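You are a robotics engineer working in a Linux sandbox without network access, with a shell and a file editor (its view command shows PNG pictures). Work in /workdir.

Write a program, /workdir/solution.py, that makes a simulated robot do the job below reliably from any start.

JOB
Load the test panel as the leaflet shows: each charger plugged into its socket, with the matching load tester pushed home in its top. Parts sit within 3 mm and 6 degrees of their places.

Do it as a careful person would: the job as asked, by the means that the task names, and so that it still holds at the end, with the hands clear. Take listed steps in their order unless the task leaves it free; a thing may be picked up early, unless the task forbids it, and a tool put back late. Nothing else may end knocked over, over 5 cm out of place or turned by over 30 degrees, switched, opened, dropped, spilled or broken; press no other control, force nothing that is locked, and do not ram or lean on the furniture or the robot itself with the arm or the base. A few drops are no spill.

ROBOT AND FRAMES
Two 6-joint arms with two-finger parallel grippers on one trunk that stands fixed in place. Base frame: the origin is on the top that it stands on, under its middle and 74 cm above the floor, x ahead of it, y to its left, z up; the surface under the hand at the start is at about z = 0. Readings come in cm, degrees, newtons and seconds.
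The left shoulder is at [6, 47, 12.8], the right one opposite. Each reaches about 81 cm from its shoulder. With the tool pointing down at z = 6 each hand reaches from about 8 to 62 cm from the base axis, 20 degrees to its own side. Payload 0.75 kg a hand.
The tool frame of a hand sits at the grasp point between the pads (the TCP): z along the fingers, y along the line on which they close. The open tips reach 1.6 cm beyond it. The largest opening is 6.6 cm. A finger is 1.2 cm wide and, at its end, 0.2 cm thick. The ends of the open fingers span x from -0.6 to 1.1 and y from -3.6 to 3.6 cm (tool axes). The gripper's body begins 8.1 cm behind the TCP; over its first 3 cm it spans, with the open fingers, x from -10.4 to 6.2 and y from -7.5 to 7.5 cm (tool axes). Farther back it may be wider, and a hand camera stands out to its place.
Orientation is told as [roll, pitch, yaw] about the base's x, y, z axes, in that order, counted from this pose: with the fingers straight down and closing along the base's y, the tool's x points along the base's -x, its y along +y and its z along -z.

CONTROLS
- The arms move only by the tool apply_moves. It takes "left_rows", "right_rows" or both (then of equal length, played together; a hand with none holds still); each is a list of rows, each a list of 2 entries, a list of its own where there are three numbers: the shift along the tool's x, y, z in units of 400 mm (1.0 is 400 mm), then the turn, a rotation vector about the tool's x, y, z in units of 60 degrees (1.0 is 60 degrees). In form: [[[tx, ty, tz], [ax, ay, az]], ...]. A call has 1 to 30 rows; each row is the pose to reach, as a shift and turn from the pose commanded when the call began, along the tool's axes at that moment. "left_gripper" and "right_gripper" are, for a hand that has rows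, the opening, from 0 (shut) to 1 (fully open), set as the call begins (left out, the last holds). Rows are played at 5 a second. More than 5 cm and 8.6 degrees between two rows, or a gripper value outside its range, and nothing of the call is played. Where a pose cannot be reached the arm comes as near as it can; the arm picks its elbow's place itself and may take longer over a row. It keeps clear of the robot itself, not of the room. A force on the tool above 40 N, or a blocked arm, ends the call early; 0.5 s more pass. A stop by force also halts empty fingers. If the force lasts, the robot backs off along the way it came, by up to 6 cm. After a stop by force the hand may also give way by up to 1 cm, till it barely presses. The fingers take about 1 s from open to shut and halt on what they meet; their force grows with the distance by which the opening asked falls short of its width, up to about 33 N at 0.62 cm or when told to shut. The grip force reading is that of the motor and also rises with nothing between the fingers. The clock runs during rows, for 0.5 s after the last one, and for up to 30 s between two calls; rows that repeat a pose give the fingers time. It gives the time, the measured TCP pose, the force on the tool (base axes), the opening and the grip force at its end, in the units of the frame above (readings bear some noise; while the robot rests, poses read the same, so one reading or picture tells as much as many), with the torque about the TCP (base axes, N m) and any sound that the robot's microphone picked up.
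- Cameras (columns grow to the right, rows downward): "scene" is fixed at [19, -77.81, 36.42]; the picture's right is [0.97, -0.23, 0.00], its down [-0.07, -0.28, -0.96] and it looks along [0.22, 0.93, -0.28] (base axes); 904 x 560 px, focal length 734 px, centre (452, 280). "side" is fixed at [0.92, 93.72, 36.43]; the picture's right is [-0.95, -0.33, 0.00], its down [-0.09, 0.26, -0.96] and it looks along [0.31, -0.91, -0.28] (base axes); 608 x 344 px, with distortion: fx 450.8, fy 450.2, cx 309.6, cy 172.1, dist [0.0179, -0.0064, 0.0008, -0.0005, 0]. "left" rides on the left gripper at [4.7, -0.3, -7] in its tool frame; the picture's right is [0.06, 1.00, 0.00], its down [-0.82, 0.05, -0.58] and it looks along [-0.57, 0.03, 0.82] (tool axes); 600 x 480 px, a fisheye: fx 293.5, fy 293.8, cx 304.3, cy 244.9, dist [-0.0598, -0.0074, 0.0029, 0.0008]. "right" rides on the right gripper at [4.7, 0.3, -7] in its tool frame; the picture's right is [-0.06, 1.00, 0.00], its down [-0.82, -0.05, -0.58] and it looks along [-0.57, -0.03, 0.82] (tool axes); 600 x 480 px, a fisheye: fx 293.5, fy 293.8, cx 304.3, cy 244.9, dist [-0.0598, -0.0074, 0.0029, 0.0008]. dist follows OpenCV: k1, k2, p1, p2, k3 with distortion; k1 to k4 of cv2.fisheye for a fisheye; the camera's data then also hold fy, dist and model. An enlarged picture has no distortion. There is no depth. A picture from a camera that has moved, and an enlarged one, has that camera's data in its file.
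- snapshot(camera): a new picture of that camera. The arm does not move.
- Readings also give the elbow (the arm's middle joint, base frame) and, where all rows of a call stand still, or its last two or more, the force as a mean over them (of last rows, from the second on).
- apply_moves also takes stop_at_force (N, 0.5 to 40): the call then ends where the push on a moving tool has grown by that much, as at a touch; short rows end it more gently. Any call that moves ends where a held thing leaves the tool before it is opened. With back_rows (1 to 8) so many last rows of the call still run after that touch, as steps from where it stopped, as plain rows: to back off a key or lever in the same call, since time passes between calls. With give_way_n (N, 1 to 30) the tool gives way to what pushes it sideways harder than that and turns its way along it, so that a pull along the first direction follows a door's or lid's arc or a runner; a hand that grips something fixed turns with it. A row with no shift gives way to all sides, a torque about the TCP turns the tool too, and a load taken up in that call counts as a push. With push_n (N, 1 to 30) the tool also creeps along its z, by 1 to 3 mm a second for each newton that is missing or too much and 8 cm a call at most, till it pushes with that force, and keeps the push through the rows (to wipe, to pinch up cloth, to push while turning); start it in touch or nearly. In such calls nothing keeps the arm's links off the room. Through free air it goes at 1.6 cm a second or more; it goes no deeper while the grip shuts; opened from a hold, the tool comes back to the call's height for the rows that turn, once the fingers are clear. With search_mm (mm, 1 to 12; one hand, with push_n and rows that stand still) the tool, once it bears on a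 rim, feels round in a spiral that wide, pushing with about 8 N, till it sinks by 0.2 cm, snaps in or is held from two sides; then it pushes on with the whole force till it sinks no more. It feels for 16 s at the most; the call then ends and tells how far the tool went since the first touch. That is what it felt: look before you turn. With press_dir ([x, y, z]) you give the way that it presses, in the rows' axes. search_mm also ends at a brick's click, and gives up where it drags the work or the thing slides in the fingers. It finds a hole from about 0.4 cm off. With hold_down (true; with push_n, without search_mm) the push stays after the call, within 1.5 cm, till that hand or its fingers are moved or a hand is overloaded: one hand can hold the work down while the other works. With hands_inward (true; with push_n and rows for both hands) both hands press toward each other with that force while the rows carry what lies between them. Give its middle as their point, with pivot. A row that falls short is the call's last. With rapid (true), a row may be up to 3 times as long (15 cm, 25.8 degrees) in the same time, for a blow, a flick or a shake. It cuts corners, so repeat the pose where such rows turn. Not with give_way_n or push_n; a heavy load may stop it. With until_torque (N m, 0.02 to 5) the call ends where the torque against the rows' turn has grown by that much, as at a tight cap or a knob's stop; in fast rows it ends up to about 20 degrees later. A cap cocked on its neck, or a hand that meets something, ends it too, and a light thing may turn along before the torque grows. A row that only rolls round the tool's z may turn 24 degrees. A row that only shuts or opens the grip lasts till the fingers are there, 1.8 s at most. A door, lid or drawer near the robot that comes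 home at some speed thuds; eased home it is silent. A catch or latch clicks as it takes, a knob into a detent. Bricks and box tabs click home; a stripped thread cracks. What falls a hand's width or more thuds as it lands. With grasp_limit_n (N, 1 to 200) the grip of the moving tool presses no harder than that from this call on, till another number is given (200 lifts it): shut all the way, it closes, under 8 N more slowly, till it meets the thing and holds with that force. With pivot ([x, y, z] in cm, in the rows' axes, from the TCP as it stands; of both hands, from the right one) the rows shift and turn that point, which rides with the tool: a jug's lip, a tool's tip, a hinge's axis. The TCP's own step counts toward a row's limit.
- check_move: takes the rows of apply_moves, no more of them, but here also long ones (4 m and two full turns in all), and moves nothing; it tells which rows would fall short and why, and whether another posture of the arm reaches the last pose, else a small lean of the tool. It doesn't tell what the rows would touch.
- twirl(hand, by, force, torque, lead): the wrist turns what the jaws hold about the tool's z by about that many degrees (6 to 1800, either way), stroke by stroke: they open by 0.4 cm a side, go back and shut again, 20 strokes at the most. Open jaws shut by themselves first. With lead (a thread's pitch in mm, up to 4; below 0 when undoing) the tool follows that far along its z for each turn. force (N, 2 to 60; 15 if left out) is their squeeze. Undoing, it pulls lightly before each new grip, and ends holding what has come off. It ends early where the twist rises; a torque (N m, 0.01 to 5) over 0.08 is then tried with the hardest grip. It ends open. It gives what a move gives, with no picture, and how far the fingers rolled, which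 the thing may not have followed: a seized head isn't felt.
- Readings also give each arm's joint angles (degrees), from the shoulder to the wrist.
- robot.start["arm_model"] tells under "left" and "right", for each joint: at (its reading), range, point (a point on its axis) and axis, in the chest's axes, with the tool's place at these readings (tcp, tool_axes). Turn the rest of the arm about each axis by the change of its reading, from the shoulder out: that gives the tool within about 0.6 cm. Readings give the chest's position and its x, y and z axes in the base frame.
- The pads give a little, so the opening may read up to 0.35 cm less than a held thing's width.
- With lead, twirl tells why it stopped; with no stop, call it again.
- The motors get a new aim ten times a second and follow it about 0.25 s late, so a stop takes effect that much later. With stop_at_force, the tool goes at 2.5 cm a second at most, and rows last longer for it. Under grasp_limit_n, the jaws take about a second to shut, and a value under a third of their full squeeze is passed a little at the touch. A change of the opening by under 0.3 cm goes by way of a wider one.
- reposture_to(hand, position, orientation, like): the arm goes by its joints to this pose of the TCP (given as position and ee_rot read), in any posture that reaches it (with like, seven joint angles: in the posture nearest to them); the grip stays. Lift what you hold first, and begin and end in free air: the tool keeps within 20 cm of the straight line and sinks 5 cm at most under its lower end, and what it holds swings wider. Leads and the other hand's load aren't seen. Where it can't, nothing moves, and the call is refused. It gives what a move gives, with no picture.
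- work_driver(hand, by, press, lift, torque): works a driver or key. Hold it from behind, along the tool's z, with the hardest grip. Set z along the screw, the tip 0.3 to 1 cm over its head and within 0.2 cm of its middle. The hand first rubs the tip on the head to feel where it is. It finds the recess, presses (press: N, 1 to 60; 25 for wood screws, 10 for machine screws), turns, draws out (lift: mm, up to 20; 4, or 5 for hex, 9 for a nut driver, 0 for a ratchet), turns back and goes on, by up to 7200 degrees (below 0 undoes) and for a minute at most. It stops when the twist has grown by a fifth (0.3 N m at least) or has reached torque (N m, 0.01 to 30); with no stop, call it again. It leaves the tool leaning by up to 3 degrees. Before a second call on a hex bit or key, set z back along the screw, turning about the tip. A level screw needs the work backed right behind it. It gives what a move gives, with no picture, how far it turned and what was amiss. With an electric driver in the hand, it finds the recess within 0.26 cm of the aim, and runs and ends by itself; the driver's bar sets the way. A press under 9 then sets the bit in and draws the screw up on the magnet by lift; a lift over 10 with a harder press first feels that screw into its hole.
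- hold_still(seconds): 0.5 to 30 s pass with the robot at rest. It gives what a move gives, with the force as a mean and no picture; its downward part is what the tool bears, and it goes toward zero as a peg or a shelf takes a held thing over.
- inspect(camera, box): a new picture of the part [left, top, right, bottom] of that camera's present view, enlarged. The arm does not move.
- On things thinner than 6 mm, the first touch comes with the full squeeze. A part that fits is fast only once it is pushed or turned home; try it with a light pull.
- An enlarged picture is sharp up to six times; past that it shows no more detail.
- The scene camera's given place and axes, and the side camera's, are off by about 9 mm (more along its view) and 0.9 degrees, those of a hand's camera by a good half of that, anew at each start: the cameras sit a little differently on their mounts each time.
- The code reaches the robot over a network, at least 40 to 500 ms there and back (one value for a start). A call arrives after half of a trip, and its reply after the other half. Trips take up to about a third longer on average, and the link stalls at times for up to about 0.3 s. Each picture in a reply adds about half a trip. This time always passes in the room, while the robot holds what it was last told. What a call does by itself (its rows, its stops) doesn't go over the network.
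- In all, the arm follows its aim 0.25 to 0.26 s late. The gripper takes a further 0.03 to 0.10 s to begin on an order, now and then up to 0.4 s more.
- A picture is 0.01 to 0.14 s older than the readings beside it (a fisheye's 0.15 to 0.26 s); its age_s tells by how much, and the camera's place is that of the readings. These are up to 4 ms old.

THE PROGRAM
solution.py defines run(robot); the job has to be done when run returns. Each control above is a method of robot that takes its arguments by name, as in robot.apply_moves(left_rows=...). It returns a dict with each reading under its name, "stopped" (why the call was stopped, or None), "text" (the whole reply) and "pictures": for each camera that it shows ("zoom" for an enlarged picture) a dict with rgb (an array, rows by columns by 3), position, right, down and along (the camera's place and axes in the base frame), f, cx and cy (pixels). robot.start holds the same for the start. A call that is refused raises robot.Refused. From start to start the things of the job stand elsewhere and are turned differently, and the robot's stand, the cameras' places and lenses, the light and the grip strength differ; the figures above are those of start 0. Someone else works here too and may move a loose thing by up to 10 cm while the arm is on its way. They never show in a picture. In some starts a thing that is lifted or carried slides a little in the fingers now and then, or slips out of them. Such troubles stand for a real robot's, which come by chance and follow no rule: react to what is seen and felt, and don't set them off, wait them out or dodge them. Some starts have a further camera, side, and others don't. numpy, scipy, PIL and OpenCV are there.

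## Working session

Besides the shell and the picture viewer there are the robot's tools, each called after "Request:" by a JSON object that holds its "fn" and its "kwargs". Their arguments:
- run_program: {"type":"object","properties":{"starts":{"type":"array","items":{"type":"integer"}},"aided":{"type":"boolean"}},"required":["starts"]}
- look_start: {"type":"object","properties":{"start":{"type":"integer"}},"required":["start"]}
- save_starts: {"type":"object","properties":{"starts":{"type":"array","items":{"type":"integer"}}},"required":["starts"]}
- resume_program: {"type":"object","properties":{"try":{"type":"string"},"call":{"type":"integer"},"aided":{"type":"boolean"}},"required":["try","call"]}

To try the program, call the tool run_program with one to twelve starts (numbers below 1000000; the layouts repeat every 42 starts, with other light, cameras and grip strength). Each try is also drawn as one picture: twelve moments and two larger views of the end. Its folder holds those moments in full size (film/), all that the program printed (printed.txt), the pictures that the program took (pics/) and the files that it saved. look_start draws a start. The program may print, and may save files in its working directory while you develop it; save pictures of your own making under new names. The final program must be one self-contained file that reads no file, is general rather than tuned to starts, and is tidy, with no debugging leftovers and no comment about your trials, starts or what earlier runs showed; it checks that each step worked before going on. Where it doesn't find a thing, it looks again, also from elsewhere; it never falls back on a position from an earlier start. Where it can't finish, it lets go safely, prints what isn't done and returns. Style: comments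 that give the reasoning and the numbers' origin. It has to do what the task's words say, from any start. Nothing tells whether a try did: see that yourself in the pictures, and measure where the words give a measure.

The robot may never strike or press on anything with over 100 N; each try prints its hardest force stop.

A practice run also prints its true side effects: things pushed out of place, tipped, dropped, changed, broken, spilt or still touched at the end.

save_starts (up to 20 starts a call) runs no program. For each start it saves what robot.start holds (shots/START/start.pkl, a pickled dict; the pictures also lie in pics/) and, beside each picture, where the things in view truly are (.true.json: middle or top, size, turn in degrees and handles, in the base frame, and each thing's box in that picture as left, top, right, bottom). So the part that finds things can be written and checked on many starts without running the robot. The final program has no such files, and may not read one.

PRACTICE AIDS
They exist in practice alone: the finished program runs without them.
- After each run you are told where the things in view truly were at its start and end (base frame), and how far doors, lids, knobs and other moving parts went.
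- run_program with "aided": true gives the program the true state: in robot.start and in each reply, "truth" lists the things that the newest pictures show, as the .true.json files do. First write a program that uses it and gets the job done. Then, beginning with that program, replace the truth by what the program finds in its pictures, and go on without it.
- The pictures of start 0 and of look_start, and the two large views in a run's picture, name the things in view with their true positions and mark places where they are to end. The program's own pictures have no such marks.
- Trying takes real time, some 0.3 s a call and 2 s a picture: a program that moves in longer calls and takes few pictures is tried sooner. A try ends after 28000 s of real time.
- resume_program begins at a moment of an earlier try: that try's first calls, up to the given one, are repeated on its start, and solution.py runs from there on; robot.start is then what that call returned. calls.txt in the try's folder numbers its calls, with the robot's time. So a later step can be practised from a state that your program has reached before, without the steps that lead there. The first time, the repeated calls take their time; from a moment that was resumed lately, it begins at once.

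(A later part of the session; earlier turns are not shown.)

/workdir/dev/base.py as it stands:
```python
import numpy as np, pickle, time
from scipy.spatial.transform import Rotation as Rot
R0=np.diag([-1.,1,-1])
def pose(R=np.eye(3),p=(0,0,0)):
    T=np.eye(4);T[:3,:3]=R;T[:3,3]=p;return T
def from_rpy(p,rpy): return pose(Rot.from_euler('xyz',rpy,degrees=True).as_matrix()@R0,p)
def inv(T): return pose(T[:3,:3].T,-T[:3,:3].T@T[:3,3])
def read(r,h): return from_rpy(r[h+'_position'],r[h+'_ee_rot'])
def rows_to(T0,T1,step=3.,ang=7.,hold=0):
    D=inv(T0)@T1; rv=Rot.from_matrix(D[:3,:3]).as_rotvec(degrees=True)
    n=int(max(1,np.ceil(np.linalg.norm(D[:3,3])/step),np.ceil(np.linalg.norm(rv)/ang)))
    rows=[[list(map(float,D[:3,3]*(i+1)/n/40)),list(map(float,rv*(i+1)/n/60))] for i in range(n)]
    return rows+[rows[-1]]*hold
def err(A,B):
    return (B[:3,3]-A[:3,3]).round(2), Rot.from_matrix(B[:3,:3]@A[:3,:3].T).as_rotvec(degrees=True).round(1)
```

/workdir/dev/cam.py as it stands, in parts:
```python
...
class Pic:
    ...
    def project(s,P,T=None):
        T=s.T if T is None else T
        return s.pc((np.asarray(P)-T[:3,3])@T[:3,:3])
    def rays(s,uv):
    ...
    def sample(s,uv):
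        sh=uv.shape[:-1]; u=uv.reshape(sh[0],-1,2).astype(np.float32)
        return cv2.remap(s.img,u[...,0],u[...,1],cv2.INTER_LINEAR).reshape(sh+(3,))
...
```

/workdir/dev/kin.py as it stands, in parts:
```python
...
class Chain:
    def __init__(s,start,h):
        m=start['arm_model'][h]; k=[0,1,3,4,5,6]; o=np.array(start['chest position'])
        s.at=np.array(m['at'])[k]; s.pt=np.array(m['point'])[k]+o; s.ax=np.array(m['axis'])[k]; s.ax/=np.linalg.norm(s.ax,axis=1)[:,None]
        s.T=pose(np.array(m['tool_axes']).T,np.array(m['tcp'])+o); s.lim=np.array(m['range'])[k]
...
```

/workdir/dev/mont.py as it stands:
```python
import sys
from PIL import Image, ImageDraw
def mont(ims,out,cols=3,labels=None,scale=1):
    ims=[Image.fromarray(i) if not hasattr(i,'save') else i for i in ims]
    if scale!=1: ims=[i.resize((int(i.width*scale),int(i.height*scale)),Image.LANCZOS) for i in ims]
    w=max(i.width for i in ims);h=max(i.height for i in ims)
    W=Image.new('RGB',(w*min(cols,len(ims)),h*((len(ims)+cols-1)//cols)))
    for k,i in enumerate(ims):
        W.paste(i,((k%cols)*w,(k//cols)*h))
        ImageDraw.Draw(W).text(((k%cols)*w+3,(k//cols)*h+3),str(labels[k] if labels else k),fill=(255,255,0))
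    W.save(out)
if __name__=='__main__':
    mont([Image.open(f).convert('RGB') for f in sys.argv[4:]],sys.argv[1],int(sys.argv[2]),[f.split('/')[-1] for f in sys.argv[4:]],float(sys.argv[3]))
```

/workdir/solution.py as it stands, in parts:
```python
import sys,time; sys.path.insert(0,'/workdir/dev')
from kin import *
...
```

View /workdir/pics/m0.png

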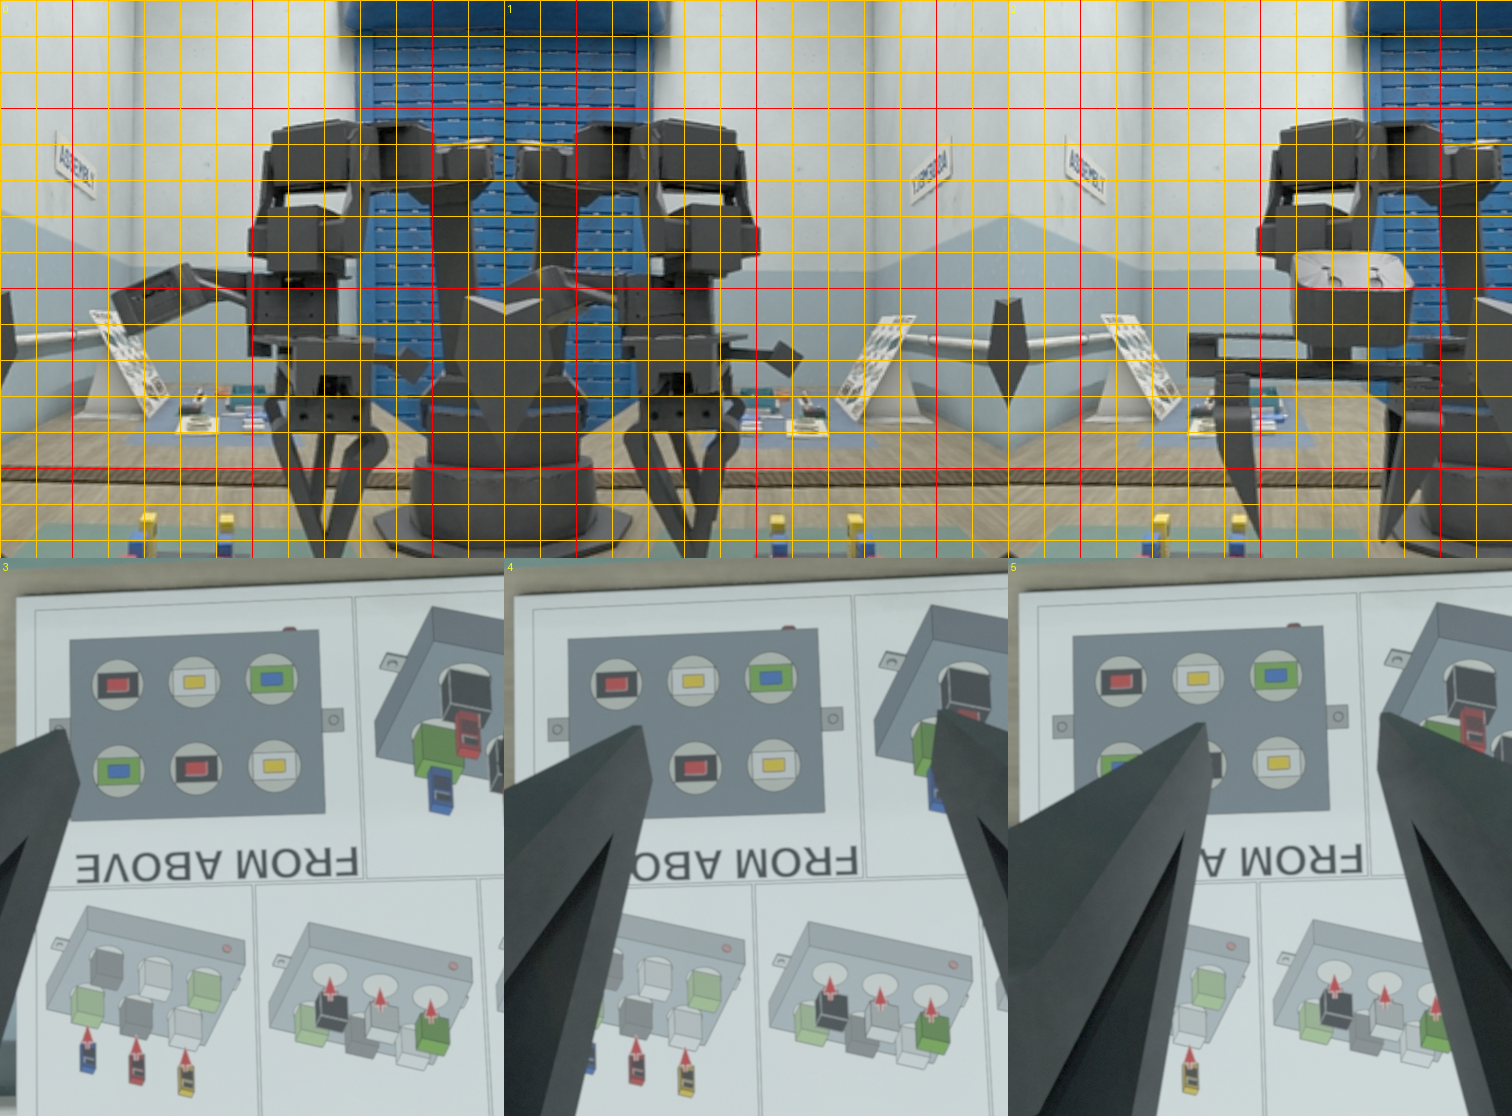

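```bash
cd /workdir; cat > dev/t4.py <<'E'
import sys,pickle; sys.path.insert(0,'dev')
from cam import *
from mont import *
from scipy.optimize import least_squares
# finger outline: silhouette points of dark blobs touching the lower picture, fitted by 3-D lines
D=[]
for st in (0,8,14):
    for l in pickle.load(open(f'runs/008_start{st}/log.pkl','rb')):
        if l[4]=='finger': 
            p=Pic(l[2]); p.T=inv(read(l[1],l[0]))@p.T; D.append((st,l[0],l[1][l[0]+'_finger_gap'],p))
print(D[0][3].T.round(3),D[10][3].T.round(3))
keys=sorted(set(d[:2] for d in D))
V0=np.array([[.6,.2,1.6],[.6,0,1.6],[-.6,0,1.6],[-2.9,.3,-5],[2.8,1.6,-3.]])
segs=[(0,4,.03,.9),(1,2,.15,.85),(2,3,.03,.8),(0,1,.3,.7)]
def pts(V,g,side,a,b,t): 
    P=V[a]+t[:,None]*(V[b]-V[a])+[0,g/2,0]; return P*[1,side,1]
def cam(p,x): T=p.T.copy(); T[:3,3]+=x[:3]; T[:3,:3]=Rot.from_rotvec(x[3:]).as_matrix()@T[:3,:3]; return T
# first guess of the mount from the tip of the shut fingers
X=np.zeros((len(keys),6))
for st,h,g,p in D:
    if g<.1 and p.model is None:
        m=(p.rgb.max(2)<55).astype(np.uint8); m=cv2.morphologyEx(m,cv2.MORPH_OPEN,np.ones((7,7)))
        n,lab=cv2.connectedComponents(m); yy,xx=np.nonzero(lab==lab[590,150]); k=yy<yy.min()+3; uv=np.array([xx[k].mean(),yy.min()-2])
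        d=p.rays(uv); v=np.array([.6,0,1.6])-p.T[:3,3]; X[keys.index((st,h)),:3]=v-d*(v@d)
V=V0.copy()
for L in (40,30,20,12,6,4):
    M=[]
    for st,h,g,p in D:
        k=keys.index((st,h)); T=cam(p,X[k]); Lp=L if p.model is None else max(L/2,3)
        for side in (-1,1):
            cen=p.project(np.array([0.3,side*(g/2+.5),-1]),T)
            for a,b,t0,t1 in segs:
                if g<2 and b!=4: continue
                if (a,b)==(0,1) and (L>10 or p.model): continue
                t=np.linspace(t0,t1,14 if b>2 else 5); uv=p.project(pts(V,g,side,a,b,t),T); d=p.project(pts(V,g,side,a,b,t+.01),T)-uv
                n=d[:,::-1]*[1,-1]; n/=np.linalg.norm(n,axis=1)[:,None]; n*=np.sign(((uv[0]-cen)@n[0]))
                s=np.arange(-Lp,Lp+.1,.5); pr=p.sample(uv[:,None]+s[None,:,None]*n[:,None]).mean(2)
                gr=(pr[:,2:]-pr[:,:-2])*(np.roll(pr,4,1)[:,1:-1]<70); j=gr.argmax(1); ok=(gr.max(1)>8)&(uv.min(1)>Lp)&(uv[:,0]<p.w-Lp)&(uv[:,1]<p.h-Lp)
                M.append((k,p,g,side,a,b,t[ok],(uv+n*s[1:-1][j][:,None])[ok],n[ok]))
    def res(x):
        V=x[:15].reshape(5,3); X=x[15:].reshape(-1,6)
        r=[((p.project(pts(V,g,side,a,b,t),cam(p,X[k]))-uv)*n).sum(1) for k,p,g,side,a,b,t,uv,n in M if len(t)]
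        return np.concatenate(r+[(X/[.3,.3,.3,.006,.006,.006]).ravel(),((V-V0)/np.array([[.05,.1,.02],[.05,.1,.02],[.05,.1,.02],[1,1,.01],[1,1,.01]])).ravel()])
    s=least_squares(res,np.r_[V.ravel(),X.ravel()],loss='cauchy',f_scale=max(L/6,1),max_nfev=8); V=s.x[:15].reshape(5,3); X=s.x[15:].reshape(-1,6)
    print(L,np.median(abs(s.fun)))
print(V.round(2)); print(np.c_[X[:,:3],np.degrees(X[:,3:])].round(2))
ims=[]
for st,h,g,p in [D[i] for i in (20,24,28,21,33,45)]:
    im=(255*(p.rgb/255)**.6).astype(np.uint8); T=cam(p,X[keys.index((st,h))])
    for side in (-1,1):
        for a,b,_,_ in segs:
            cv2.polylines(im,[p.project(pts(V,g,side,a,b,np.linspace(0,1,20)),T).round().astype(np.int32)],False,(255,0,0),1)
        for Q,col in (([[3.3,1.9,-4.3],[3.3,.3,-4.3],[2.4,.3,-6.5],[2.4,2.2,-6.5],[3.3,1.9,-4.3]],(0,255,0)),([[.6,0,1.6],[2.8,.2,-3]],(255,255,0))):
            Q=(np.array(Q)+[0,g/2,0])*[1,side,1]; Q=np.concatenate([np.linspace(a,b,10) for a,b in zip(Q,Q[1:])]); cv2.polylines(im,[p.project(Q,T).round().astype(np.int32)],False,col,1)
    ims.append(im)
mont(ims,'pics/m0.png',3,scale=.8)
E
time python3 dev/t4.py
```

```text
[[-5.900e-02 -8.150e-01 -5.760e-01  4.674e+00]
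 [ 9.980e-01 -4.900e-02 -3.300e-02  2.930e-01]
 [-2.000e-03 -5.770e-01  8.170e-01 -6.975e+00]
 [ 0.000e+00  0.000e+00  0.000e+00  1.000e+00]] [[ 0.06  -0.815 -0.576  4.658]
 [ 0.998  0.049  0.035 -0.329]
 [-0.    -0.577  0.817 -7.058]
 [ 0.     0.     0.     1.   ]]
40 3.417409923599835
30 1.8701045643130318
20 0.8671065792419599
12 0.9069928895080498
6 0.5609149236287022
4 0.5065511733327948
[[ 0.62  0.48 -0.55]
 [ 0.6   0.04  1.6 ]
 [-1.37 -0.02  1.45]
 [-3.74  0.66 -5.05]
 [-4.68 -1.13  8.44]]
[[-0.65 -0.48  0.25  0.04  0.14 -0.64]
 [-1.25 -0.01 -0.02  0.04  0.67  0.34]
 [-1.57 -0.09  0.21 -0.19 -0.89  0.28]
 [-0.82 -0.37  0.31  0.05  0.06 -0.4 ]
 [-1.81  0.6   0.03 -0.29 -0.1   0.59]
 [-0.99  0.13 -0.58  0.49 -0.44 -0.22]]
real	0m27.514s
user	0m24.333s
sys	0m5.992s
```

View /workdir/pics/m0.png

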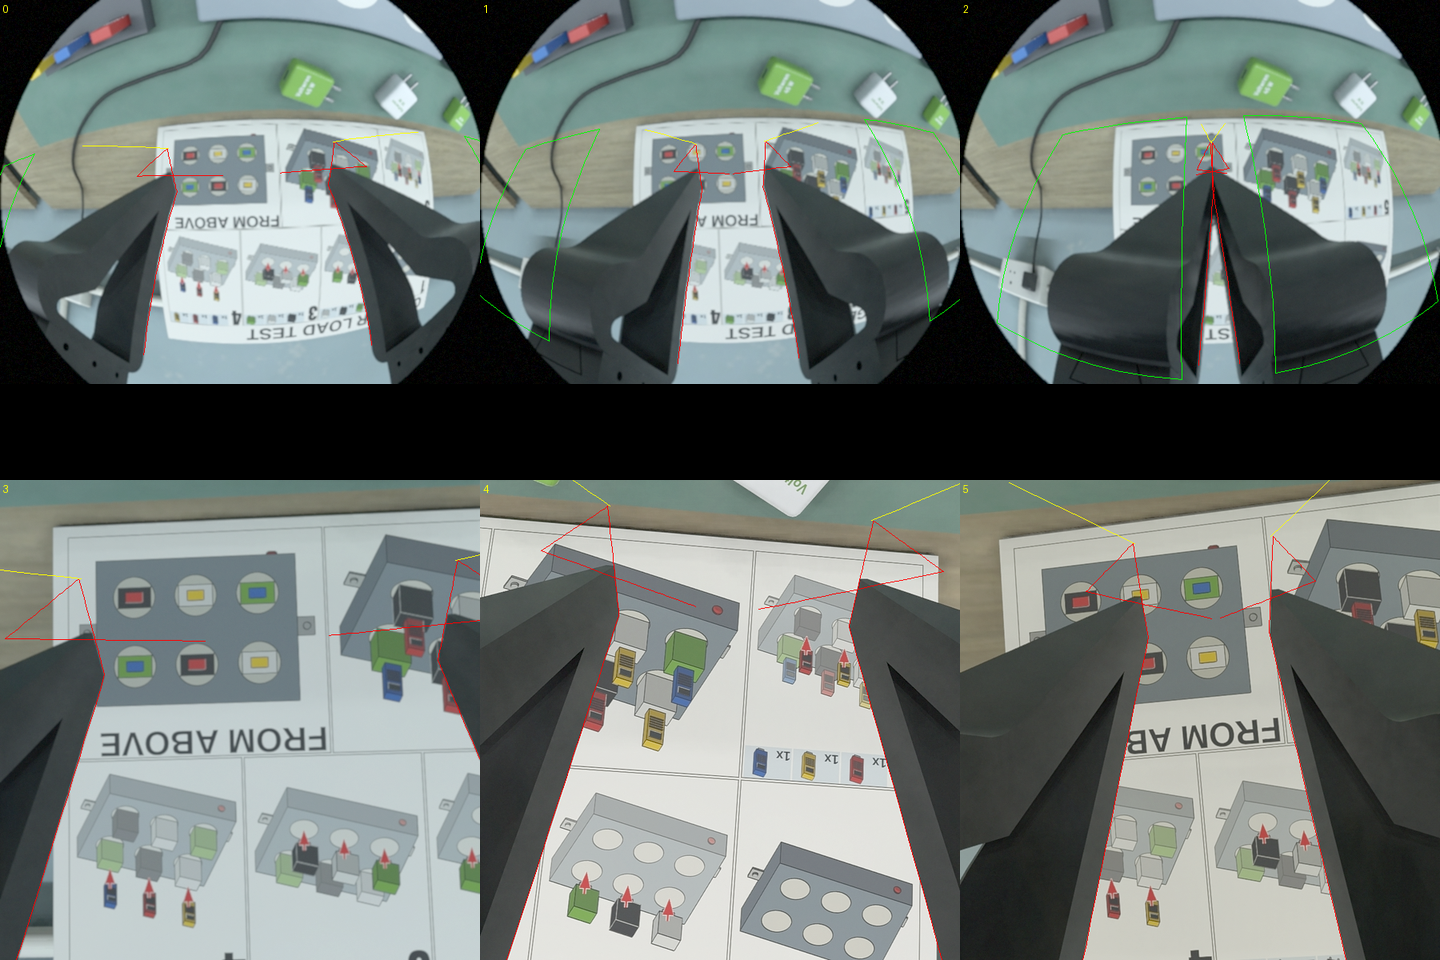

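```bash
cd /workdir; python3 - <<'E'
import re
s=open('dev/t4.py').read()
a=s.index('V0=np.array'); 
seed='''
obs={0:[(20,-1,(213,216)),(20,1,(416,207)),(24,-1,(269,211)),(24,1,(361,207))],
2:[(20,-1,(220,238)),(20,1,(413,230)),(24,-1,(274,236)),(24,1,(355,231))],
3:[(20,-1,(178,455)),(20,1,(470,440)),(24,-1,(244,465)),(24,1,(400,460))],
4:[(20,-1,(62,303)),(20,1,(545,284)),(24,-1,(140,310)),(24,1,(480,295)),(28,-1,(200,315)),(28,1,(437,302))],
5:[(24,-1,(75,318)),(24,1,(560,292)),(28,-1,(135,322)),(28,1,(505,306))],
6:[(24,-1,(62,405)),(24,1,(578,380)),(28,-1,(118,405)),(28,1,(525,400))]}
def r0(x):
    V=x[3:].reshape(-1,3); o=[]
    for j,(k,ob) in enumerate(obs.items()):
        for i,side,uv in ob:
            p=D[i][3]; T=p.T.copy(); T[:3,3]+=x[:3]; o.append(p.project((V[j]+[0,D[i][2]/2,0])*[1,side,1],T)-uv)
    return np.concatenate(o+[(V[1]-[-.6,0,1.6])*[100,0,100],x[:3]*.1])
s=least_squares(r0,np.r_[0,0,0,np.array([[.6,.2,1.6],[-.6,0,1.6],[-2.9,.3,-5],[1,1.5,-3],[2,1.9,-4.5],[2,1.9,-5]]).ravel()]); print(s.x[:3].round(2),s.x[3:].reshape(-1,3).round(2),np.abs(s.fun).max())
W=s.x[3:].reshape(-1,3)
V0=np.array([W[0],W[0]*[1,0,1],W[1],W[2],W[3]])
'''
b=s.index('segs=[')
s=s[:a]+seed+s[b:]
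s=s.replace("v=np.array([.6,0,1.6])","v=V0[1]").replace("for L in (40,30,20,12,6,4)","for L in (20,12,6,4,4)").replace("[[.05,.1,.02],[.05,.1,.02],[.05,.1,.02],[1,1,.01],[1,1,.01]]","[[.1,.1,.02],[.1,.1,.02],[.005,.1,.005],[1,1,.01],[1,1,.01]]")
s=s.replace("[[3.3,1.9,-4.3],[3.3,.3,-4.3],[2.4,.3,-6.5],[2.4,2.2,-6.5],[3.3,1.9,-4.3]]","W[3:]")
open('dev/t4.py','w').write(s)
E
python3 dev/t4.py | tail -28
```

```text
 [ 9.980e-01 -4.900e-02 -3.300e-02  2.930e-01]
 [-2.000e-03 -5.770e-01  8.170e-01 -6.975e+00]
 [ 0.000e+00  0.000e+00  0.000e+00  1.000e+00]] [[ 0.06  -0.815 -0.576  4.658]
 [ 0.998  0.049  0.035 -0.329]
 [-0.    -0.577  0.817 -7.058]
 [ 0.     0.     0.     1.   ]]
[-0.04 -0.3   0.41] [[ 0.1   0.25  2.  ]
 [-0.6   0.06  1.6 ]
 [-2.91  0.68 -5.36]
 [ 1.24  1.96 -3.52]
 [ 2.23  2.41 -4.64]
 [ 1.2   3.03 -5.77]] 15.77198726605286
20 1.3571515640497536
12 0.6120136191884883
6 0.5418982298251551
4 0.5217997338290031
4 0.5220371019132855
[[ 0.4  -0.08  1.76]
 [ 0.55  0.01  1.68]
 [-0.6  -0.02  1.6 ]
 [-3.13  0.7  -5.36]
 [ 1.5   2.25 -3.57]]
[[ 0.1  -0.47  0.38  0.07  0.32 -0.65]
 [-0.46 -0.06  0.13 -0.23  0.57  0.2 ]
 [-0.85 -0.12  0.32 -0.33 -0.46  0.12]
 [-0.05 -0.33  0.48  0.13  0.   -0.13]
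 [-1.03  0.55  0.19 -0.46 -0.05  0.31]
 [-0.27  0.13 -0.47  0.46 -0.05 -0.17]]
```

View /workdir/pics/m0.png

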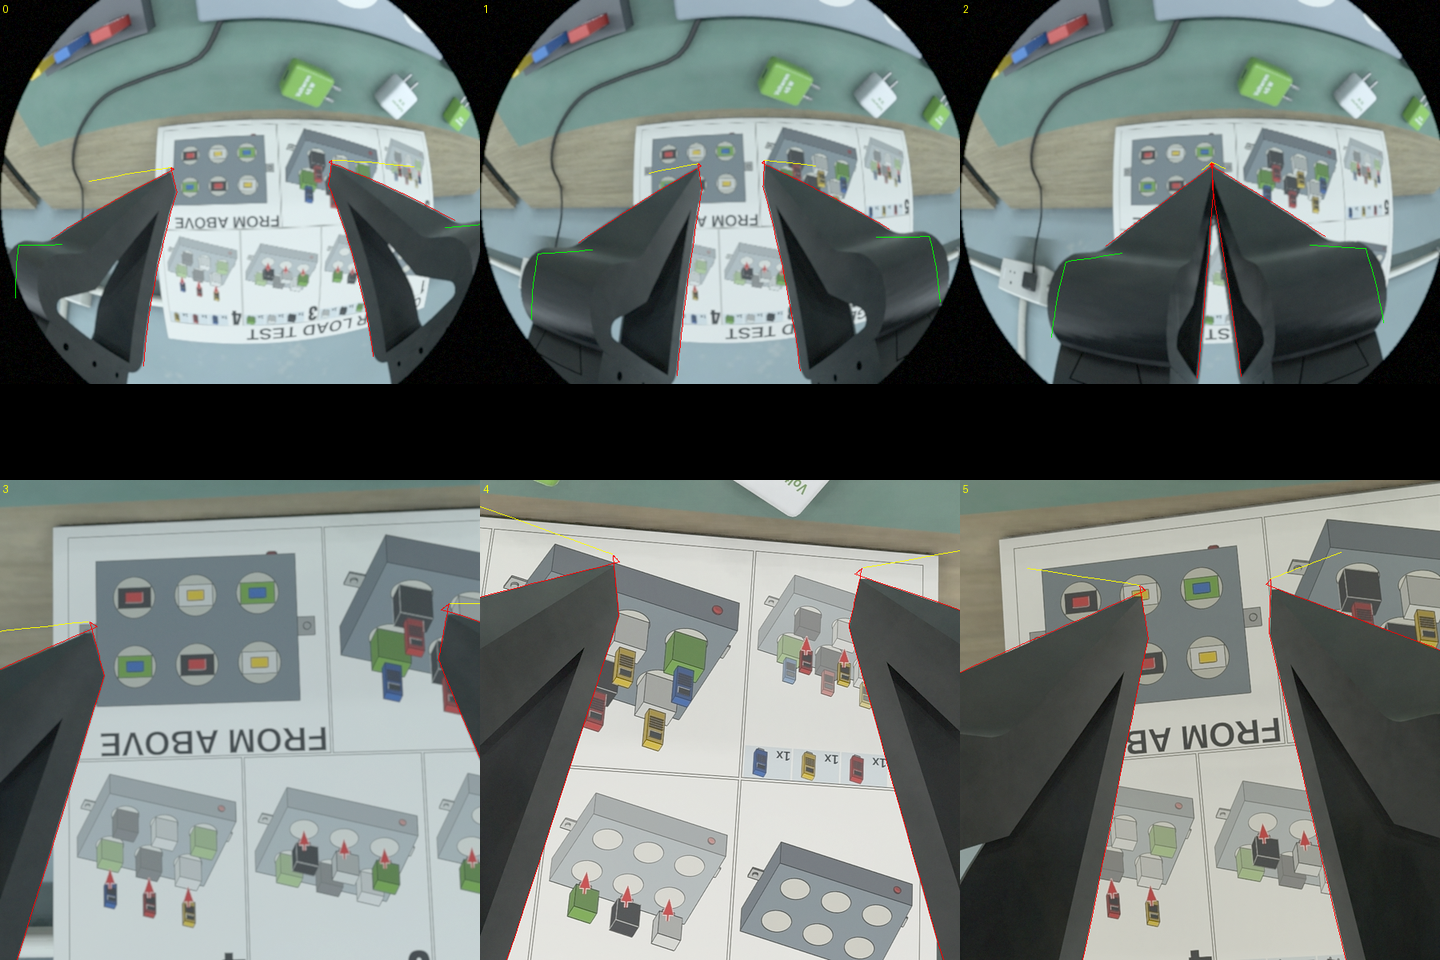

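```bash
mkdir -p /workdir/src; cd /workdir; cat > src/10_geometry.py <<'E'
import itertools

import cv2
import numpy as np
from scipy.spatial import ConvexHull
from scipy.spatial.transform import Rotation

# ---------------------------------------------------------------- geometry
# Lengths are in cm and angles in degrees. A pose is a 4 x 4 matrix.

X, Y, Z = np.eye(3)
HANDS = ("left", "right")


def pose(rotation=np.eye(3), place=(0, 0, 0)):
    result = np.eye(4)
    result[:3, :3], result[:3, 3] = rotation, place
    return result


def shift(x, y, z):
    return pose(place=(x, y, z))


def turn(vector):
    """Rotation matrix of a rotation vector."""
    x, y, z = np.radians(vector)
    angle = np.sqrt(x * x + y * y + z * z) + 1e-12
    k = np.array([[0, -z, y], [z, 0, -x], [-y, x, 0]]) / angle
    return np.eye(3) + np.sin(angle) * k + (1 - np.cos(angle)) * k @ k


def spin(axis, angle):
    return pose(turn(np.multiply(axis, angle)))


def inverse(frame):
    return pose(frame[:3, :3].T, -frame[:3, :3].T @ frame[:3, 3])


def apply(frame, points):
    return np.asarray(points, float) @ frame[:3, :3].T + frame[:3, 3]


def moved(frame, by):
    """The pose shifted along the outer axes."""
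    return pose(place=by) @ frame


def from_twist(twist):
    return pose(turn(twist[3:]), twist[:3])


def to_twist(frame):
    return np.r_[frame[:3, 3], Rotation.from_matrix(frame[:3, :3]).as_rotvec(degrees=True)]


def apart(a, b):
    """Distance and angle between two poses."""
    cosine = (np.sum(a[:3, :3] * b[:3, :3]) - 1) / 2
    return norm(a[:3, 3] - b[:3, 3]), np.degrees(np.arccos(np.clip(cosine, -1, 1)))


def between(a, b, share):
    return a @ from_twist(share * to_twist(inverse(a) @ b))


def norm(vectors):
    return np.sqrt(np.sum(np.square(vectors), axis=-1))


def unit(vectors):
    return vectors / (norm(vectors)[..., None] + 1e-12)


def angle_between(a, b):
    return np.degrees(np.arccos(np.clip(unit(a) @ unit(b), -1, 1)))


def heading(vector):
    return np.degrees(np.arctan2(vector[1], vector[0]))


def axes_from(z, y):
    """Rotation whose z is given and whose y lies as near to the given one as it can."""
    z = unit(np.asarray(z, float))
    x = unit(np.cross(y, z))
    return np.column_stack([x, np.cross(z, x), z])


def corners(low, high):
    return np.array(list(itertools.product(*zip(low, high))), float)


class Solid:
    """A convex body, kept as its corners and the planes of its faces."""

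    def __init__(self, points, planes=None):
        self.points = np.asarray(points, float)
        if planes is None:
            planes = np.unique(ConvexHull(self.points).equations.round(5), axis=0)
        self.planes = planes
        self.low, self.high = self.points.min(0), self.points.max(0)

    def at(self, frame):
        return Solid(apply(frame, self.points), self.planes @ inverse(frame))

    def clearance(self, points):
        """How far each point lies outside; it errs on the low side near edges."""
        faces = (points @ self.planes[:, :3].T + self.planes[:, 3]).max(-1)
        return np.maximum(faces, norm(np.maximum(np.maximum(self.low - points, points - self.high), 0)) - 1e-9,
                          where=faces > 0, out=faces)

    def hides(self, eye, points, margin=0.0):
        """Whether the body, grown by the margin, lies on the way from the eye to each point."""
        start = self.planes[:, :3] @ eye + self.planes[:, 3] - margin
        slope = (points - eye) @ self.planes[:, :3].T
        crossing = -start / np.where(np.abs(slope) < 1e-9, 1e-9, slope)
        enter = np.where(slope <= -1e-9, crossing, 0).max(-1)
        leave = np.where(slope > -1e-9, crossing, 1).min(-1)
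        return np.maximum(enter, 0) < np.minimum(leave, 1)


def box(low, high):
    return Solid(corners(low, high))

E
cat > src/20_pictures.py <<'E'

# ---------------------------------------------------------------- pictures and model fitting

BRIGHT, DARK, ANY, BODY = range(4)  # what lies on the inner side of a model edge


class Picture:
    """A picture with its lens, its camera's pose and the solids that stand in its way."""

    def __init__(self, data, frame=None, blockers=()):
        self.rgb = data["rgb"].astype(np.float32)
        self.size = np.array(self.rgb.shape[1::-1])
        self.focal = np.array([data["f"], data.get("fy", data["f"])])
        self.centre = np.array([data["cx"], data["cy"]]) - 0.5  # arrays count from a pixel's middle
        self.fisheye = data["dist"] if data.get("model") == "fisheye" else None
        u, _, v = np.linalg.svd(np.column_stack([data["right"], data["down"], data["along"]]))
        self.frame = pose(u @ v, data["position"]) if frame is None else frame
        self.blockers = list(blockers)

    @property
    def eye(self):
        return self.frame[:3, 3]

    def _spread(self, angle):
        return 1 + angle ** 2 * np.polyval(self.fisheye[::-1], angle ** 2)

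    def project(self, points):
        local = (points - self.eye) @ self.frame[:3, :3]
        if self.fisheye is None:
            flat = local[..., :2] / np.maximum(local[..., 2:], 1e-2)
        else:
            radius = norm(local[..., :2])[..., None] + 1e-9
            angle = np.minimum(np.arctan2(radius, local[..., 2:]), 1.5)
            flat = local[..., :2] / radius * angle * self._spread(angle)
        return flat * self.focal + self.centre

    def rays(self, pixels):
        flat = (np.asarray(pixels, float) - self.centre) / self.focal
        if self.fisheye is None:
            local = unit(np.concatenate([flat, np.ones_like(flat[..., :1])], -1))
        else:
            radius = norm(flat)[..., None] + 1e-9
            angle = radius
            for _ in range(6):
                angle = radius / self._spread(angle)
            local = np.concatenate([flat / radius * np.sin(angle), np.cos(angle)], -1)
        return local @ self.frame[:3, :3].T

    def on_level(self, pixels, height):
        rays = self.rays(pixels)
        return self.eye + rays * (height - self.eye[2]) / np.minimum(rays[..., 2:], -1e-3)

    def sample(self, pixels, image=None):
        image = self.rgb if image is None else image
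        flat = pixels.reshape(-1, 2).astype(np.float32)
        grid = np.resize(flat, (len(flat) // 512 + 1, 512, 2))  # remap takes only short rows
        values = cv2.remap(image, grid, None, cv2.INTER_LINEAR, borderMode=cv2.BORDER_REPLICATE)
        return values.reshape((-1,) + image.shape[2:])[:len(flat)].reshape(pixels.shape[:-1] + image.shape[2:])

    def frames(self, pixels, border=2):
        """Whether the pixels lie in the picture; a fisheye's is a circle of about 295 px."""
        inside = np.all((pixels > border) & (pixels < self.size - 1 - border), -1)
        return inside if self.fisheye is None else inside & (norm(pixels - self.centre) < 288 - border)

    def shows(self, points, margin=0.12, also=()):
        seen = self.frames(self.project(points))
        for solid in self.blockers + list(also):
            seen &= ~solid.hides(self.eye, points, margin)
        return seen


class Edges:
    """Points on a model's edges, each with the edge's direction, its outer side and its kind."""

    def __init__(self, eye, spacing=0.15):
        self.eye, self.spacing, self.rows = eye, spacing, [np.zeros((0, 10))]

    def add(self, points, along, outward, kind):
        rows = np.empty((len(points), 10))
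        rows[:, :3], rows[:, 3:6], rows[:, 6:9], rows[:, 9] = points, along, outward, kind
        self.rows.append(rows)

    def line(self, a, b, outward, kind):
        a, b = np.asarray(a, float), np.asarray(b, float)
        count = max(2, int(norm(b - a) / self.spacing))
        self.add(a + np.outer((np.arange(count) + 0.5) / count, b - a), unit(b - a), outward, kind)

    def faces(self, middle, normal):
        return unit(self.eye - middle) @ normal > 0.2

    def circle(self, middle, radius, kind):
        """A circle that faces up."""
        if self.faces(middle, Z):
            angles = np.linspace(0, 2 * np.pi, max(12, int(2 * np.pi * radius / self.spacing)), endpoint=False)
            outward = np.outer(np.cos(angles), X) + np.outer(np.sin(angles), Y)
            self.add(middle + radius * outward, np.cross(Z, outward), outward, kind)

    def rectangle(self, middle, half_u, half_v, kind):
        """A flat mark; it faces along u x v."""
        if self.faces(middle, unit(np.cross(half_u, half_v))):
            for side, run in ((half_u, half_v), (-half_u, half_v), (half_v, half_u), (-half_v, half_u)):
                self.line(middle + side - 0.85 * run, middle + side + 0.85 * run, unit(side), kind)

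    def rod(self, middle, axis, half_length, radius, kind, quadrant=None):
        """The lines where the view grazes a round rod, or one quarter of it."""
        view = self.eye - middle
        view = view - axis * (view @ axis)
        cosine = min(radius / norm(view), 1.0)
        for side in (-1, 1):
            normal = unit(view) * cosine + side * np.cross(axis, unit(view)) * np.sqrt(1 - cosine ** 2)
            if quadrant is None or np.all(normal * quadrant >= -1e-9):
                touch = middle + radius * normal
                self.line(touch - half_length * axis, touch + half_length * axis, normal, kind)

    def block(self, middle, half, radius, kind):
        """The outline of a box with rounded edges."""
        core = np.asarray(half) - radius
        for index, axis in enumerate(np.eye(3)):
            for signs in itertools.product((-1, 1), repeat=2):
                quadrant = np.insert(signs, index, 0)
                self.rod(middle + quadrant * core, axis, core[index], radius, kind, quadrant)

    def table(self):
        return np.concatenate(self.rows)


def tint(rgb):
    """Log colour less its mean, which shade leaves alone, and that mean."""
    logs = np.log(rgb + 12.0)
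    level = logs.mean(-1)
    return logs - level[..., None], level


def edge_evidence(picture, pixels, normals, kinds, reach, likeness):
    """For each edge point, how strongly the picture shows such an edge at each offset across it."""
    step = max(0.5, reach / 16)
    offsets = np.arange(-reach - 4 * step, reach + 4.1 * step, step)
    line = pixels[:, None] + offsets[:, None] * normals[:, None]
    aside = normals[:, None, ::-1] * (1, -1) * max(1.0, step)
    colours = (picture.sample(line - aside) + picture.sample(line) + picture.sample(line + aside)) / 3
    wide = 2 if step < 0.75 else 1
    before, after = colours[:, 4 - wide:-4 - wide], colours[:, 4 + wide:-4 + wide]
    change = (after - before) / ((after + before).mean(-1, keepdims=True) / 2 + 40)
    strength = norm(change) / np.sqrt(3)
    strength = np.where((kinds == BRIGHT)[:, None], np.maximum(-change.mean(-1), 0), strength)
    strength = np.where((kinds == DARK)[:, None], np.maximum(change.mean(-1), 0), strength)
    # Only the crests count, and they are placed between the samples by a parabola.
    left, here, right = strength[:, :-2], strength[:, 1:-1], strength[:, 2:]
    crest = (here >= left) & (here > right) & (here > 0.025)
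    where = offsets[5:-5] + step * np.clip(0.5 * (left - right) / (left - 2 * here + right - 1e-9), -1, 1)
    score = np.where(crest, here / (here + 0.15), 0) * (here / (strength.max(1, keepdims=True) + 1e-6)) ** 0.5
    if likeness is not None:
        like = likeness(colours)
        gate = (0.03 + like[:, 1:-9]) * (1.15 - like[:, 9:-1])
        score = np.where((kinds == BODY)[:, None], score * gate, score)
    return where, score


class Fit:
    """A fitted pose, the share of the visible edges that the picture bears out, and the pose's spread."""

    def __init__(self, frame, support=0.0, count=0, covariance=np.eye(6) * 1e4):
        self.frame, self.support, self.count, self.covariance = frame, support, count, covariance


def fit(pictures, model, guess, pivot, spread, reaches, prior=None):
    """Move a model till its edges lie on the pictures' edges.

    The pose may leave the prior (the guess, if none is given) by about `spread`: three shifts and
    three turns in the axes of the pose `pivot`. `reaches` are how far, in cm at the model, edges are
    sought in each round. All edges within reach pull, the nearer and stronger ones more, so that a
    shadow or a highlight beside the true edge loses as the reach shrinks.
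    """
    prior = guess if prior is None else prior
    rest = inverse(pivot) @ prior
    twist = to_twist(inverse(pivot) @ guess @ inverse(rest))
    stiffness = np.diag(1 / np.square(spread))
    nudges = np.diag([0.01] * 3 + [0.05] * 3)
    result = Fit(guess)
    for reach in reaches:
        frame = pivot @ from_twist(twist) @ rest
        slopes, places, scores, widths, floors = [], [], [], [], []
        for picture in pictures:
            rows = model.edges(apply(inverse(frame), picture.eye))
            rows = rows[picture.shows(apply(frame, rows[:, :3]))]
            if len(rows) < 3:
                continue
            points = apply(frame, rows[:, :3])
            pixels = picture.project(points)
            along = picture.project(points + 0.01 * rows[:, 3:6] @ frame[:3, :3].T) - pixels
            outward = picture.project(points + 0.01 * rows[:, 6:9] @ frame[:3, :3].T) - pixels
            normals = unit(along[:, ::-1] * (1, -1))
            normals *= np.sign(np.sum(normals * outward, 1))[:, None]
            scale = picture.focal[0] / np.median(norm(points - picture.eye))
            width = max(reach * scale, 2.5)
            where, score = edge_evidence(picture, pixels, normals, rows[:, 9], width,
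                                         model.likeness(picture, frame))
            score[~picture.frames(pixels, width)] = 0
            padding = ((0, 0), (0, 48 - where.shape[1]))
            places.append(np.pad(where, padding))
            scores.append(np.pad(score, padding))
            slopes.append(np.column_stack([
                np.sum((picture.project(apply(pivot @ from_twist(twist + nudge) @ rest, rows[:, :3])) - pixels)
                       * normals, 1) / nudge.sum() for nudge in nudges]))
            widths.append(np.full(len(rows), width))
            # Neighbouring points share the model's own error of some 0.02 cm, so each counts for less.
            floors.append(np.full(len(rows), np.hypot(1.0, 0.06 * scale)))
        if not slopes:
            return Fit(frame)
        slopes, places, scores, widths, floors = map(np.concatenate, (slopes, places, scores, widths, floors))
        change = np.zeros(6)
        for share in (0.6, 0.5, 0.4, 0.33, 0.27, 0.22):
            sigma = np.maximum(share * widths, 0.8)
            now = slopes @ change
            pull = scores * np.exp(-0.5 * ((places - now[:, None]) / sigma[:, None]) ** 2)
            total = pull.sum(1)
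            target = (pull * places).sum(1) / (total + 1e-9)
            weight = total / (total + 0.12) / (floors ** 2 + sigma ** 2)
            normal = (slopes.T * weight) @ slopes + stiffness
            change = np.linalg.solve(normal, (slopes.T * weight) @ target - stiffness @ twist)
        twist = twist + change
        result = Fit(pivot @ from_twist(twist) @ rest, float(np.mean(total / (total + 0.12))), len(total),
                     np.linalg.inv(normal))
    return result

E
cat > src/30_models.py <<'E'

# ---------------------------------------------------------------- the things' shapes

SOCKET_PITCH = np.array([9.0, 8.0])
DISC_RADIUS, HOLE_RADIUS, PIN_PITCH = 2.7, 0.3, 1.9
PANEL_HEIGHT = 4.4
PANEL_HALF = np.array([9.5, 13.0])
# Sockets 1 to 6 in the panel's frame, which sits in the middle of its top with x to the back row.
SOCKETS = [np.array([row / 2, column, 0]) * np.r_[SOCKET_PITCH, 0] for row in (1, -1) for column in (1, 0, -1)]


class Model:
    def likeness(self, picture, frame):
        """A function that rates colours as those of the thing's body, if it has such a colour."""
        return None


class PanelModel(Model):
    def __init__(self, fine=True):
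        self.fine = fine

    def edges(self, eye):
        edges = Edges(eye, 0.3)
        for socket in SOCKETS:
            edges.circle(socket, DISC_RADIUS, BRIGHT)
            for side in (-1, 1) if self.fine else ():
                edges.circle(socket + side * PIN_PITCH / 2 * Y, HOLE_RADIUS, DARK)
        return edges.table()


class FingersModel(Model):
    """Three straight edges of each finger as its own camera sees them, in the tool's frame."""

    LINES = np.array([[[0.36, 0.20, 1.11], [1.28, 1.78, -2.50], [1, 1, 0]],
                      [[0.15, 0.00, 1.65], [-0.50, -0.02, 1.61], [0, -1, 0]],
                      [[-0.70, 0.01, 1.32], [-2.50, 0.52, -3.60], [0, -1, 0]]])

    def __init__(self, gap):
        self.gap = gap

    def edges(self, eye):
        edges = Edges(eye, 0.12)
        for mirror in ((1, 1, 1), (1, -1, 1)):
            for a, b, outward in self.LINES:
                edges.line((a + self.gap / 2 * Y) * mirror, (b + self.gap / 2 * Y) * mirror, outward * mirror, DARK)
        return edges.table()
E
cat > dev/load.py <<'E'
import glob,pickle,sys,time,json
sys.path.insert(0,'/workdir/dev')
for _f in sorted(glob.glob('/workdir/src/*.py')): exec(compile(open(_f).read(),_f,'exec'))
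from mont import mont
np.set_printoptions(precision=2,suppress=True,linewidth=170)
def readpose(r,h): return pose(Rotation.from_euler('xyz',r[h+'_ee_rot'],degrees=True).as_matrix()@np.diag([-1.,1,-1]),r[h+'_position'])
def draw(pic,items,gamma=.7,crop=None,scale=1):
    im=(255*(pic.rgb/255)**gamma).astype(np.uint8)
    if scale!=1: im=cv2.resize(im,None,fx=scale,fy=scale,interpolation=cv2.INTER_CUBIC)
    allp=[]
    for k,(m,T) in enumerate(items):
        rows=m.edges(apply(inverse(T),pic.eye)); P=apply(T,rows[:,:3]); ok=pic.shows(P); uv=(pic.project(P)+.5)*scale-.5
        if k==0: allp=uv
        for (u,v),o in zip(uv,ok):
            if 0<=u<im.shape[1]-1 and 0<=v<im.shape[0]-1: im[int(round(v)),int(round(u))]=(255,0,255) if o else (0,120,255)
    if crop:
        c=(allp.min(0)+allp.max(0))/2; im=cv2.getRectSubPix(im,(crop,crop),(float(round(c[0])+.5),float(round(c[1])+.5)))
    return im
def truth(s):
    th={}
    for f in glob.glob(f'/workdir/shots/{s%42}/pics/*.true.json'):
        for t in json.load(open(f))['things']: th[(t['name'],tuple(t['centre']))]=t
    return list(th.values())
E
cat > dev/t5.py <<'E'
exec(open('/workdir/dev/load.py').read())
out=[];ims=[]
for s in range(46):
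    d=pickle.load(open(f'shots/{s}/start.pkl','rb'))
    for h in HANDS:
        p=Picture(d['pictures'][h]); p.frame=inverse(readpose(d,h))@p.frame
        m=FingersModel(d[h+'_finger_gap']); best=None
        for dx in (-.8,0,.8):
          for dy in (-.6,0,.6):
            f=fit([p],m,shift(.4+dx,dy,0),p.frame,[.6,.6,.6,.5,.5,.5],[.6,.3,.15,.08],prior=shift(.4,0,0))
            if best is None or f.support>best.support: best=f
        out.append(np.r_[to_twist(best.frame),best.support,to_twist(inverse(p.frame)@best.frame@p.frame),p.eye])
        if best.support<.6: ims.append(draw(p,[(m,best.frame)]))
out=np.array(out); print(out.mean(0),'\n',out.std(0),'\n',np.sort(out[:,6])[:10],len(ims))
if ims: mont(ims[:6],'pics/m0.png',3,scale=.7)
E
time python3 dev/t5.py
```

```text
[ 0.49  0.02 -0.02 -0.    0.46  0.02  0.71  0.02 -0.32 -0.3   0.46 -0.01  0.01  4.73  0.01 -7.03] 
 [0.43 0.35 0.52 0.24 0.18 0.23 0.03 0.35 0.34 0.58 0.18 0.16 0.28 0.07 0.29 0.06] 
 [0.63 0.64 0.65 0.65 0.66 0.66 0.66 0.66 0.66 0.67] 0
real	0m17.612s
user	0m14.854s
sys	0m1.975s
```

```bash
cd /workdir; python3 - <<'E'
s=open('src/30_models.py').read()
a=s.index('    LINES = np.array'); b=s.index('    def __init__(self, gap)')
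s=s[:a]+'''    LINES = np.array([[[0.86, 0.20, 1.11], [1.75, 1.78, -2.51], [1, 1, 0]],
                      [[0.65, 0.00, 1.65], [0.00, -0.02, 1.61], [0, -1, 0]],
                      [[-0.20, 0.01, 1.33], [-2.04, 0.52, -3.58], [0, -1, 0]]])

'''+s[b:]
s+='''

# A finger as two convex pieces, the blade and the knuckle; y counts from the pad.
FINGER = [np.array([[0.8, 0, 1.65], [0.8, 0.15, 1.65], [-0.1, 0, 1.62], [-0.1, 0.15, 1.62],
                    [-2.7, 0.7, -5.35], [-2.7, 2.6, -5.35], [2.0, 2.25, -3.55], [2.0, 0.5, -3.55]]),
          np.array([[x, y, z] for y in (0.6, 2.75) for x, z in
                    ((2.0, -3.55), (2.65, -4.3), (2.7, -5.1), (1.9, -6.0), (1.9, -8.1), (-2.2, -8.1), (-2.7, -5.35))])]
FINGER_SOLIDS = [[Solid(piece * (1, side, 1)) for piece in FINGER] for side in (-1, 1)]


def finger_solids(tool, gap):
    return [piece.at(tool @ shift(0, side * gap / 2, 0))
            for side, pieces in zip((-1, 1), FINGER_SOLIDS) for piece in pieces]
'''
open('src/30_models.py','w').write(s)
E
cat > dev/t6.py <<'E'
exec(open('/workdir/dev/load.py').read())
res={};ims=[]
for st in (0,8,14):
    L=pickle.load(open(f'runs/008_start{st}/log.pkl','rb')); d=pickle.load(open(f'shots/{st}/start.pkl','rb'))
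    for h in HANDS:
        p=Picture(d['pictures'][h]); p.frame=inverse(readpose(d,h))@p.frame; m=FingersModel(6.6)
        f=max((fit([p],m,shift(dx,dy,0),p.frame,[.6,.6,.6,.4,.4,.4],[.6,.3,.15,.08],prior=np.eye(4)) for dx in (-.8,0,.8) for dy in (-.6,0,.6)),key=lambda f:f.support)
        eye=inverse(f.frame)@p.frame; R=[]
        for hh,r,pd,_,tag in L:
            if hh!=h or tag=='body': continue
            T=readpose(r,h); p=Picture(pd,T@eye,finger_solids(T,r[h+'_finger_gap']))
            if tag=='finger':
                if st==8 and h=='right' and pd.get('model') and len(ims)<9:
                    uv=np.stack(np.meshgrid(np.arange(600),np.arange(480)),-1).reshape(-1,2); ok=p.shows(p.eye+30*p.rays(uv),0).reshape(480,600); im=pd['rgb'].copy(); im[~ok,0]+=80; ims.append(im)
                continue
            pv=pose(np.eye(3),T[:3,3]); g=shift(33,1,4.4); fs=[]
            for dx in (-1.5,0,1.5):
                for dy in (-1.5,0,1.5):
                    f=fit([p],PanelModel(False),moved(g,(dx,dy,0)),pv,[2,2,2,5,5,5],[1.5,1,.5],prior=g); fs.append(f)
            f=max(fs,key=lambda f:f.support); f=fit([p],PanelModel(),f.frame,pv,[2,2,2,5,5,5],[.25,.12,.1],prior=g)
            if f.support>.55 and f.count>150: R.append((r,inverse(f.frame)@T,f,pd))
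            else: print('skip',st,h,round(f.support,2),f.count)
            if st==8 and len(ims)<4: ims.append(draw(p,[(PanelModel(),f.frame)]))
        res[st,h]=(eye,R)
pickle.dump({k:(e,[(r,T,f.covariance,pd) for r,T,f,pd in R]) for k,(e,R) in res.items()},open('dev/kin.pkl','wb'))
mont([ims[i] for i in (0,1,2,4,6,8)],'pics/m0.png',3,scale=.8)
E
time python3 dev/t6.py
```

```text
skip 0 left 0.17 480
skip 0 left 0.32 400
skip 8 left 0.27 274
real	0m44.211s
user	0m38.321s
sys	0m8.347s
```

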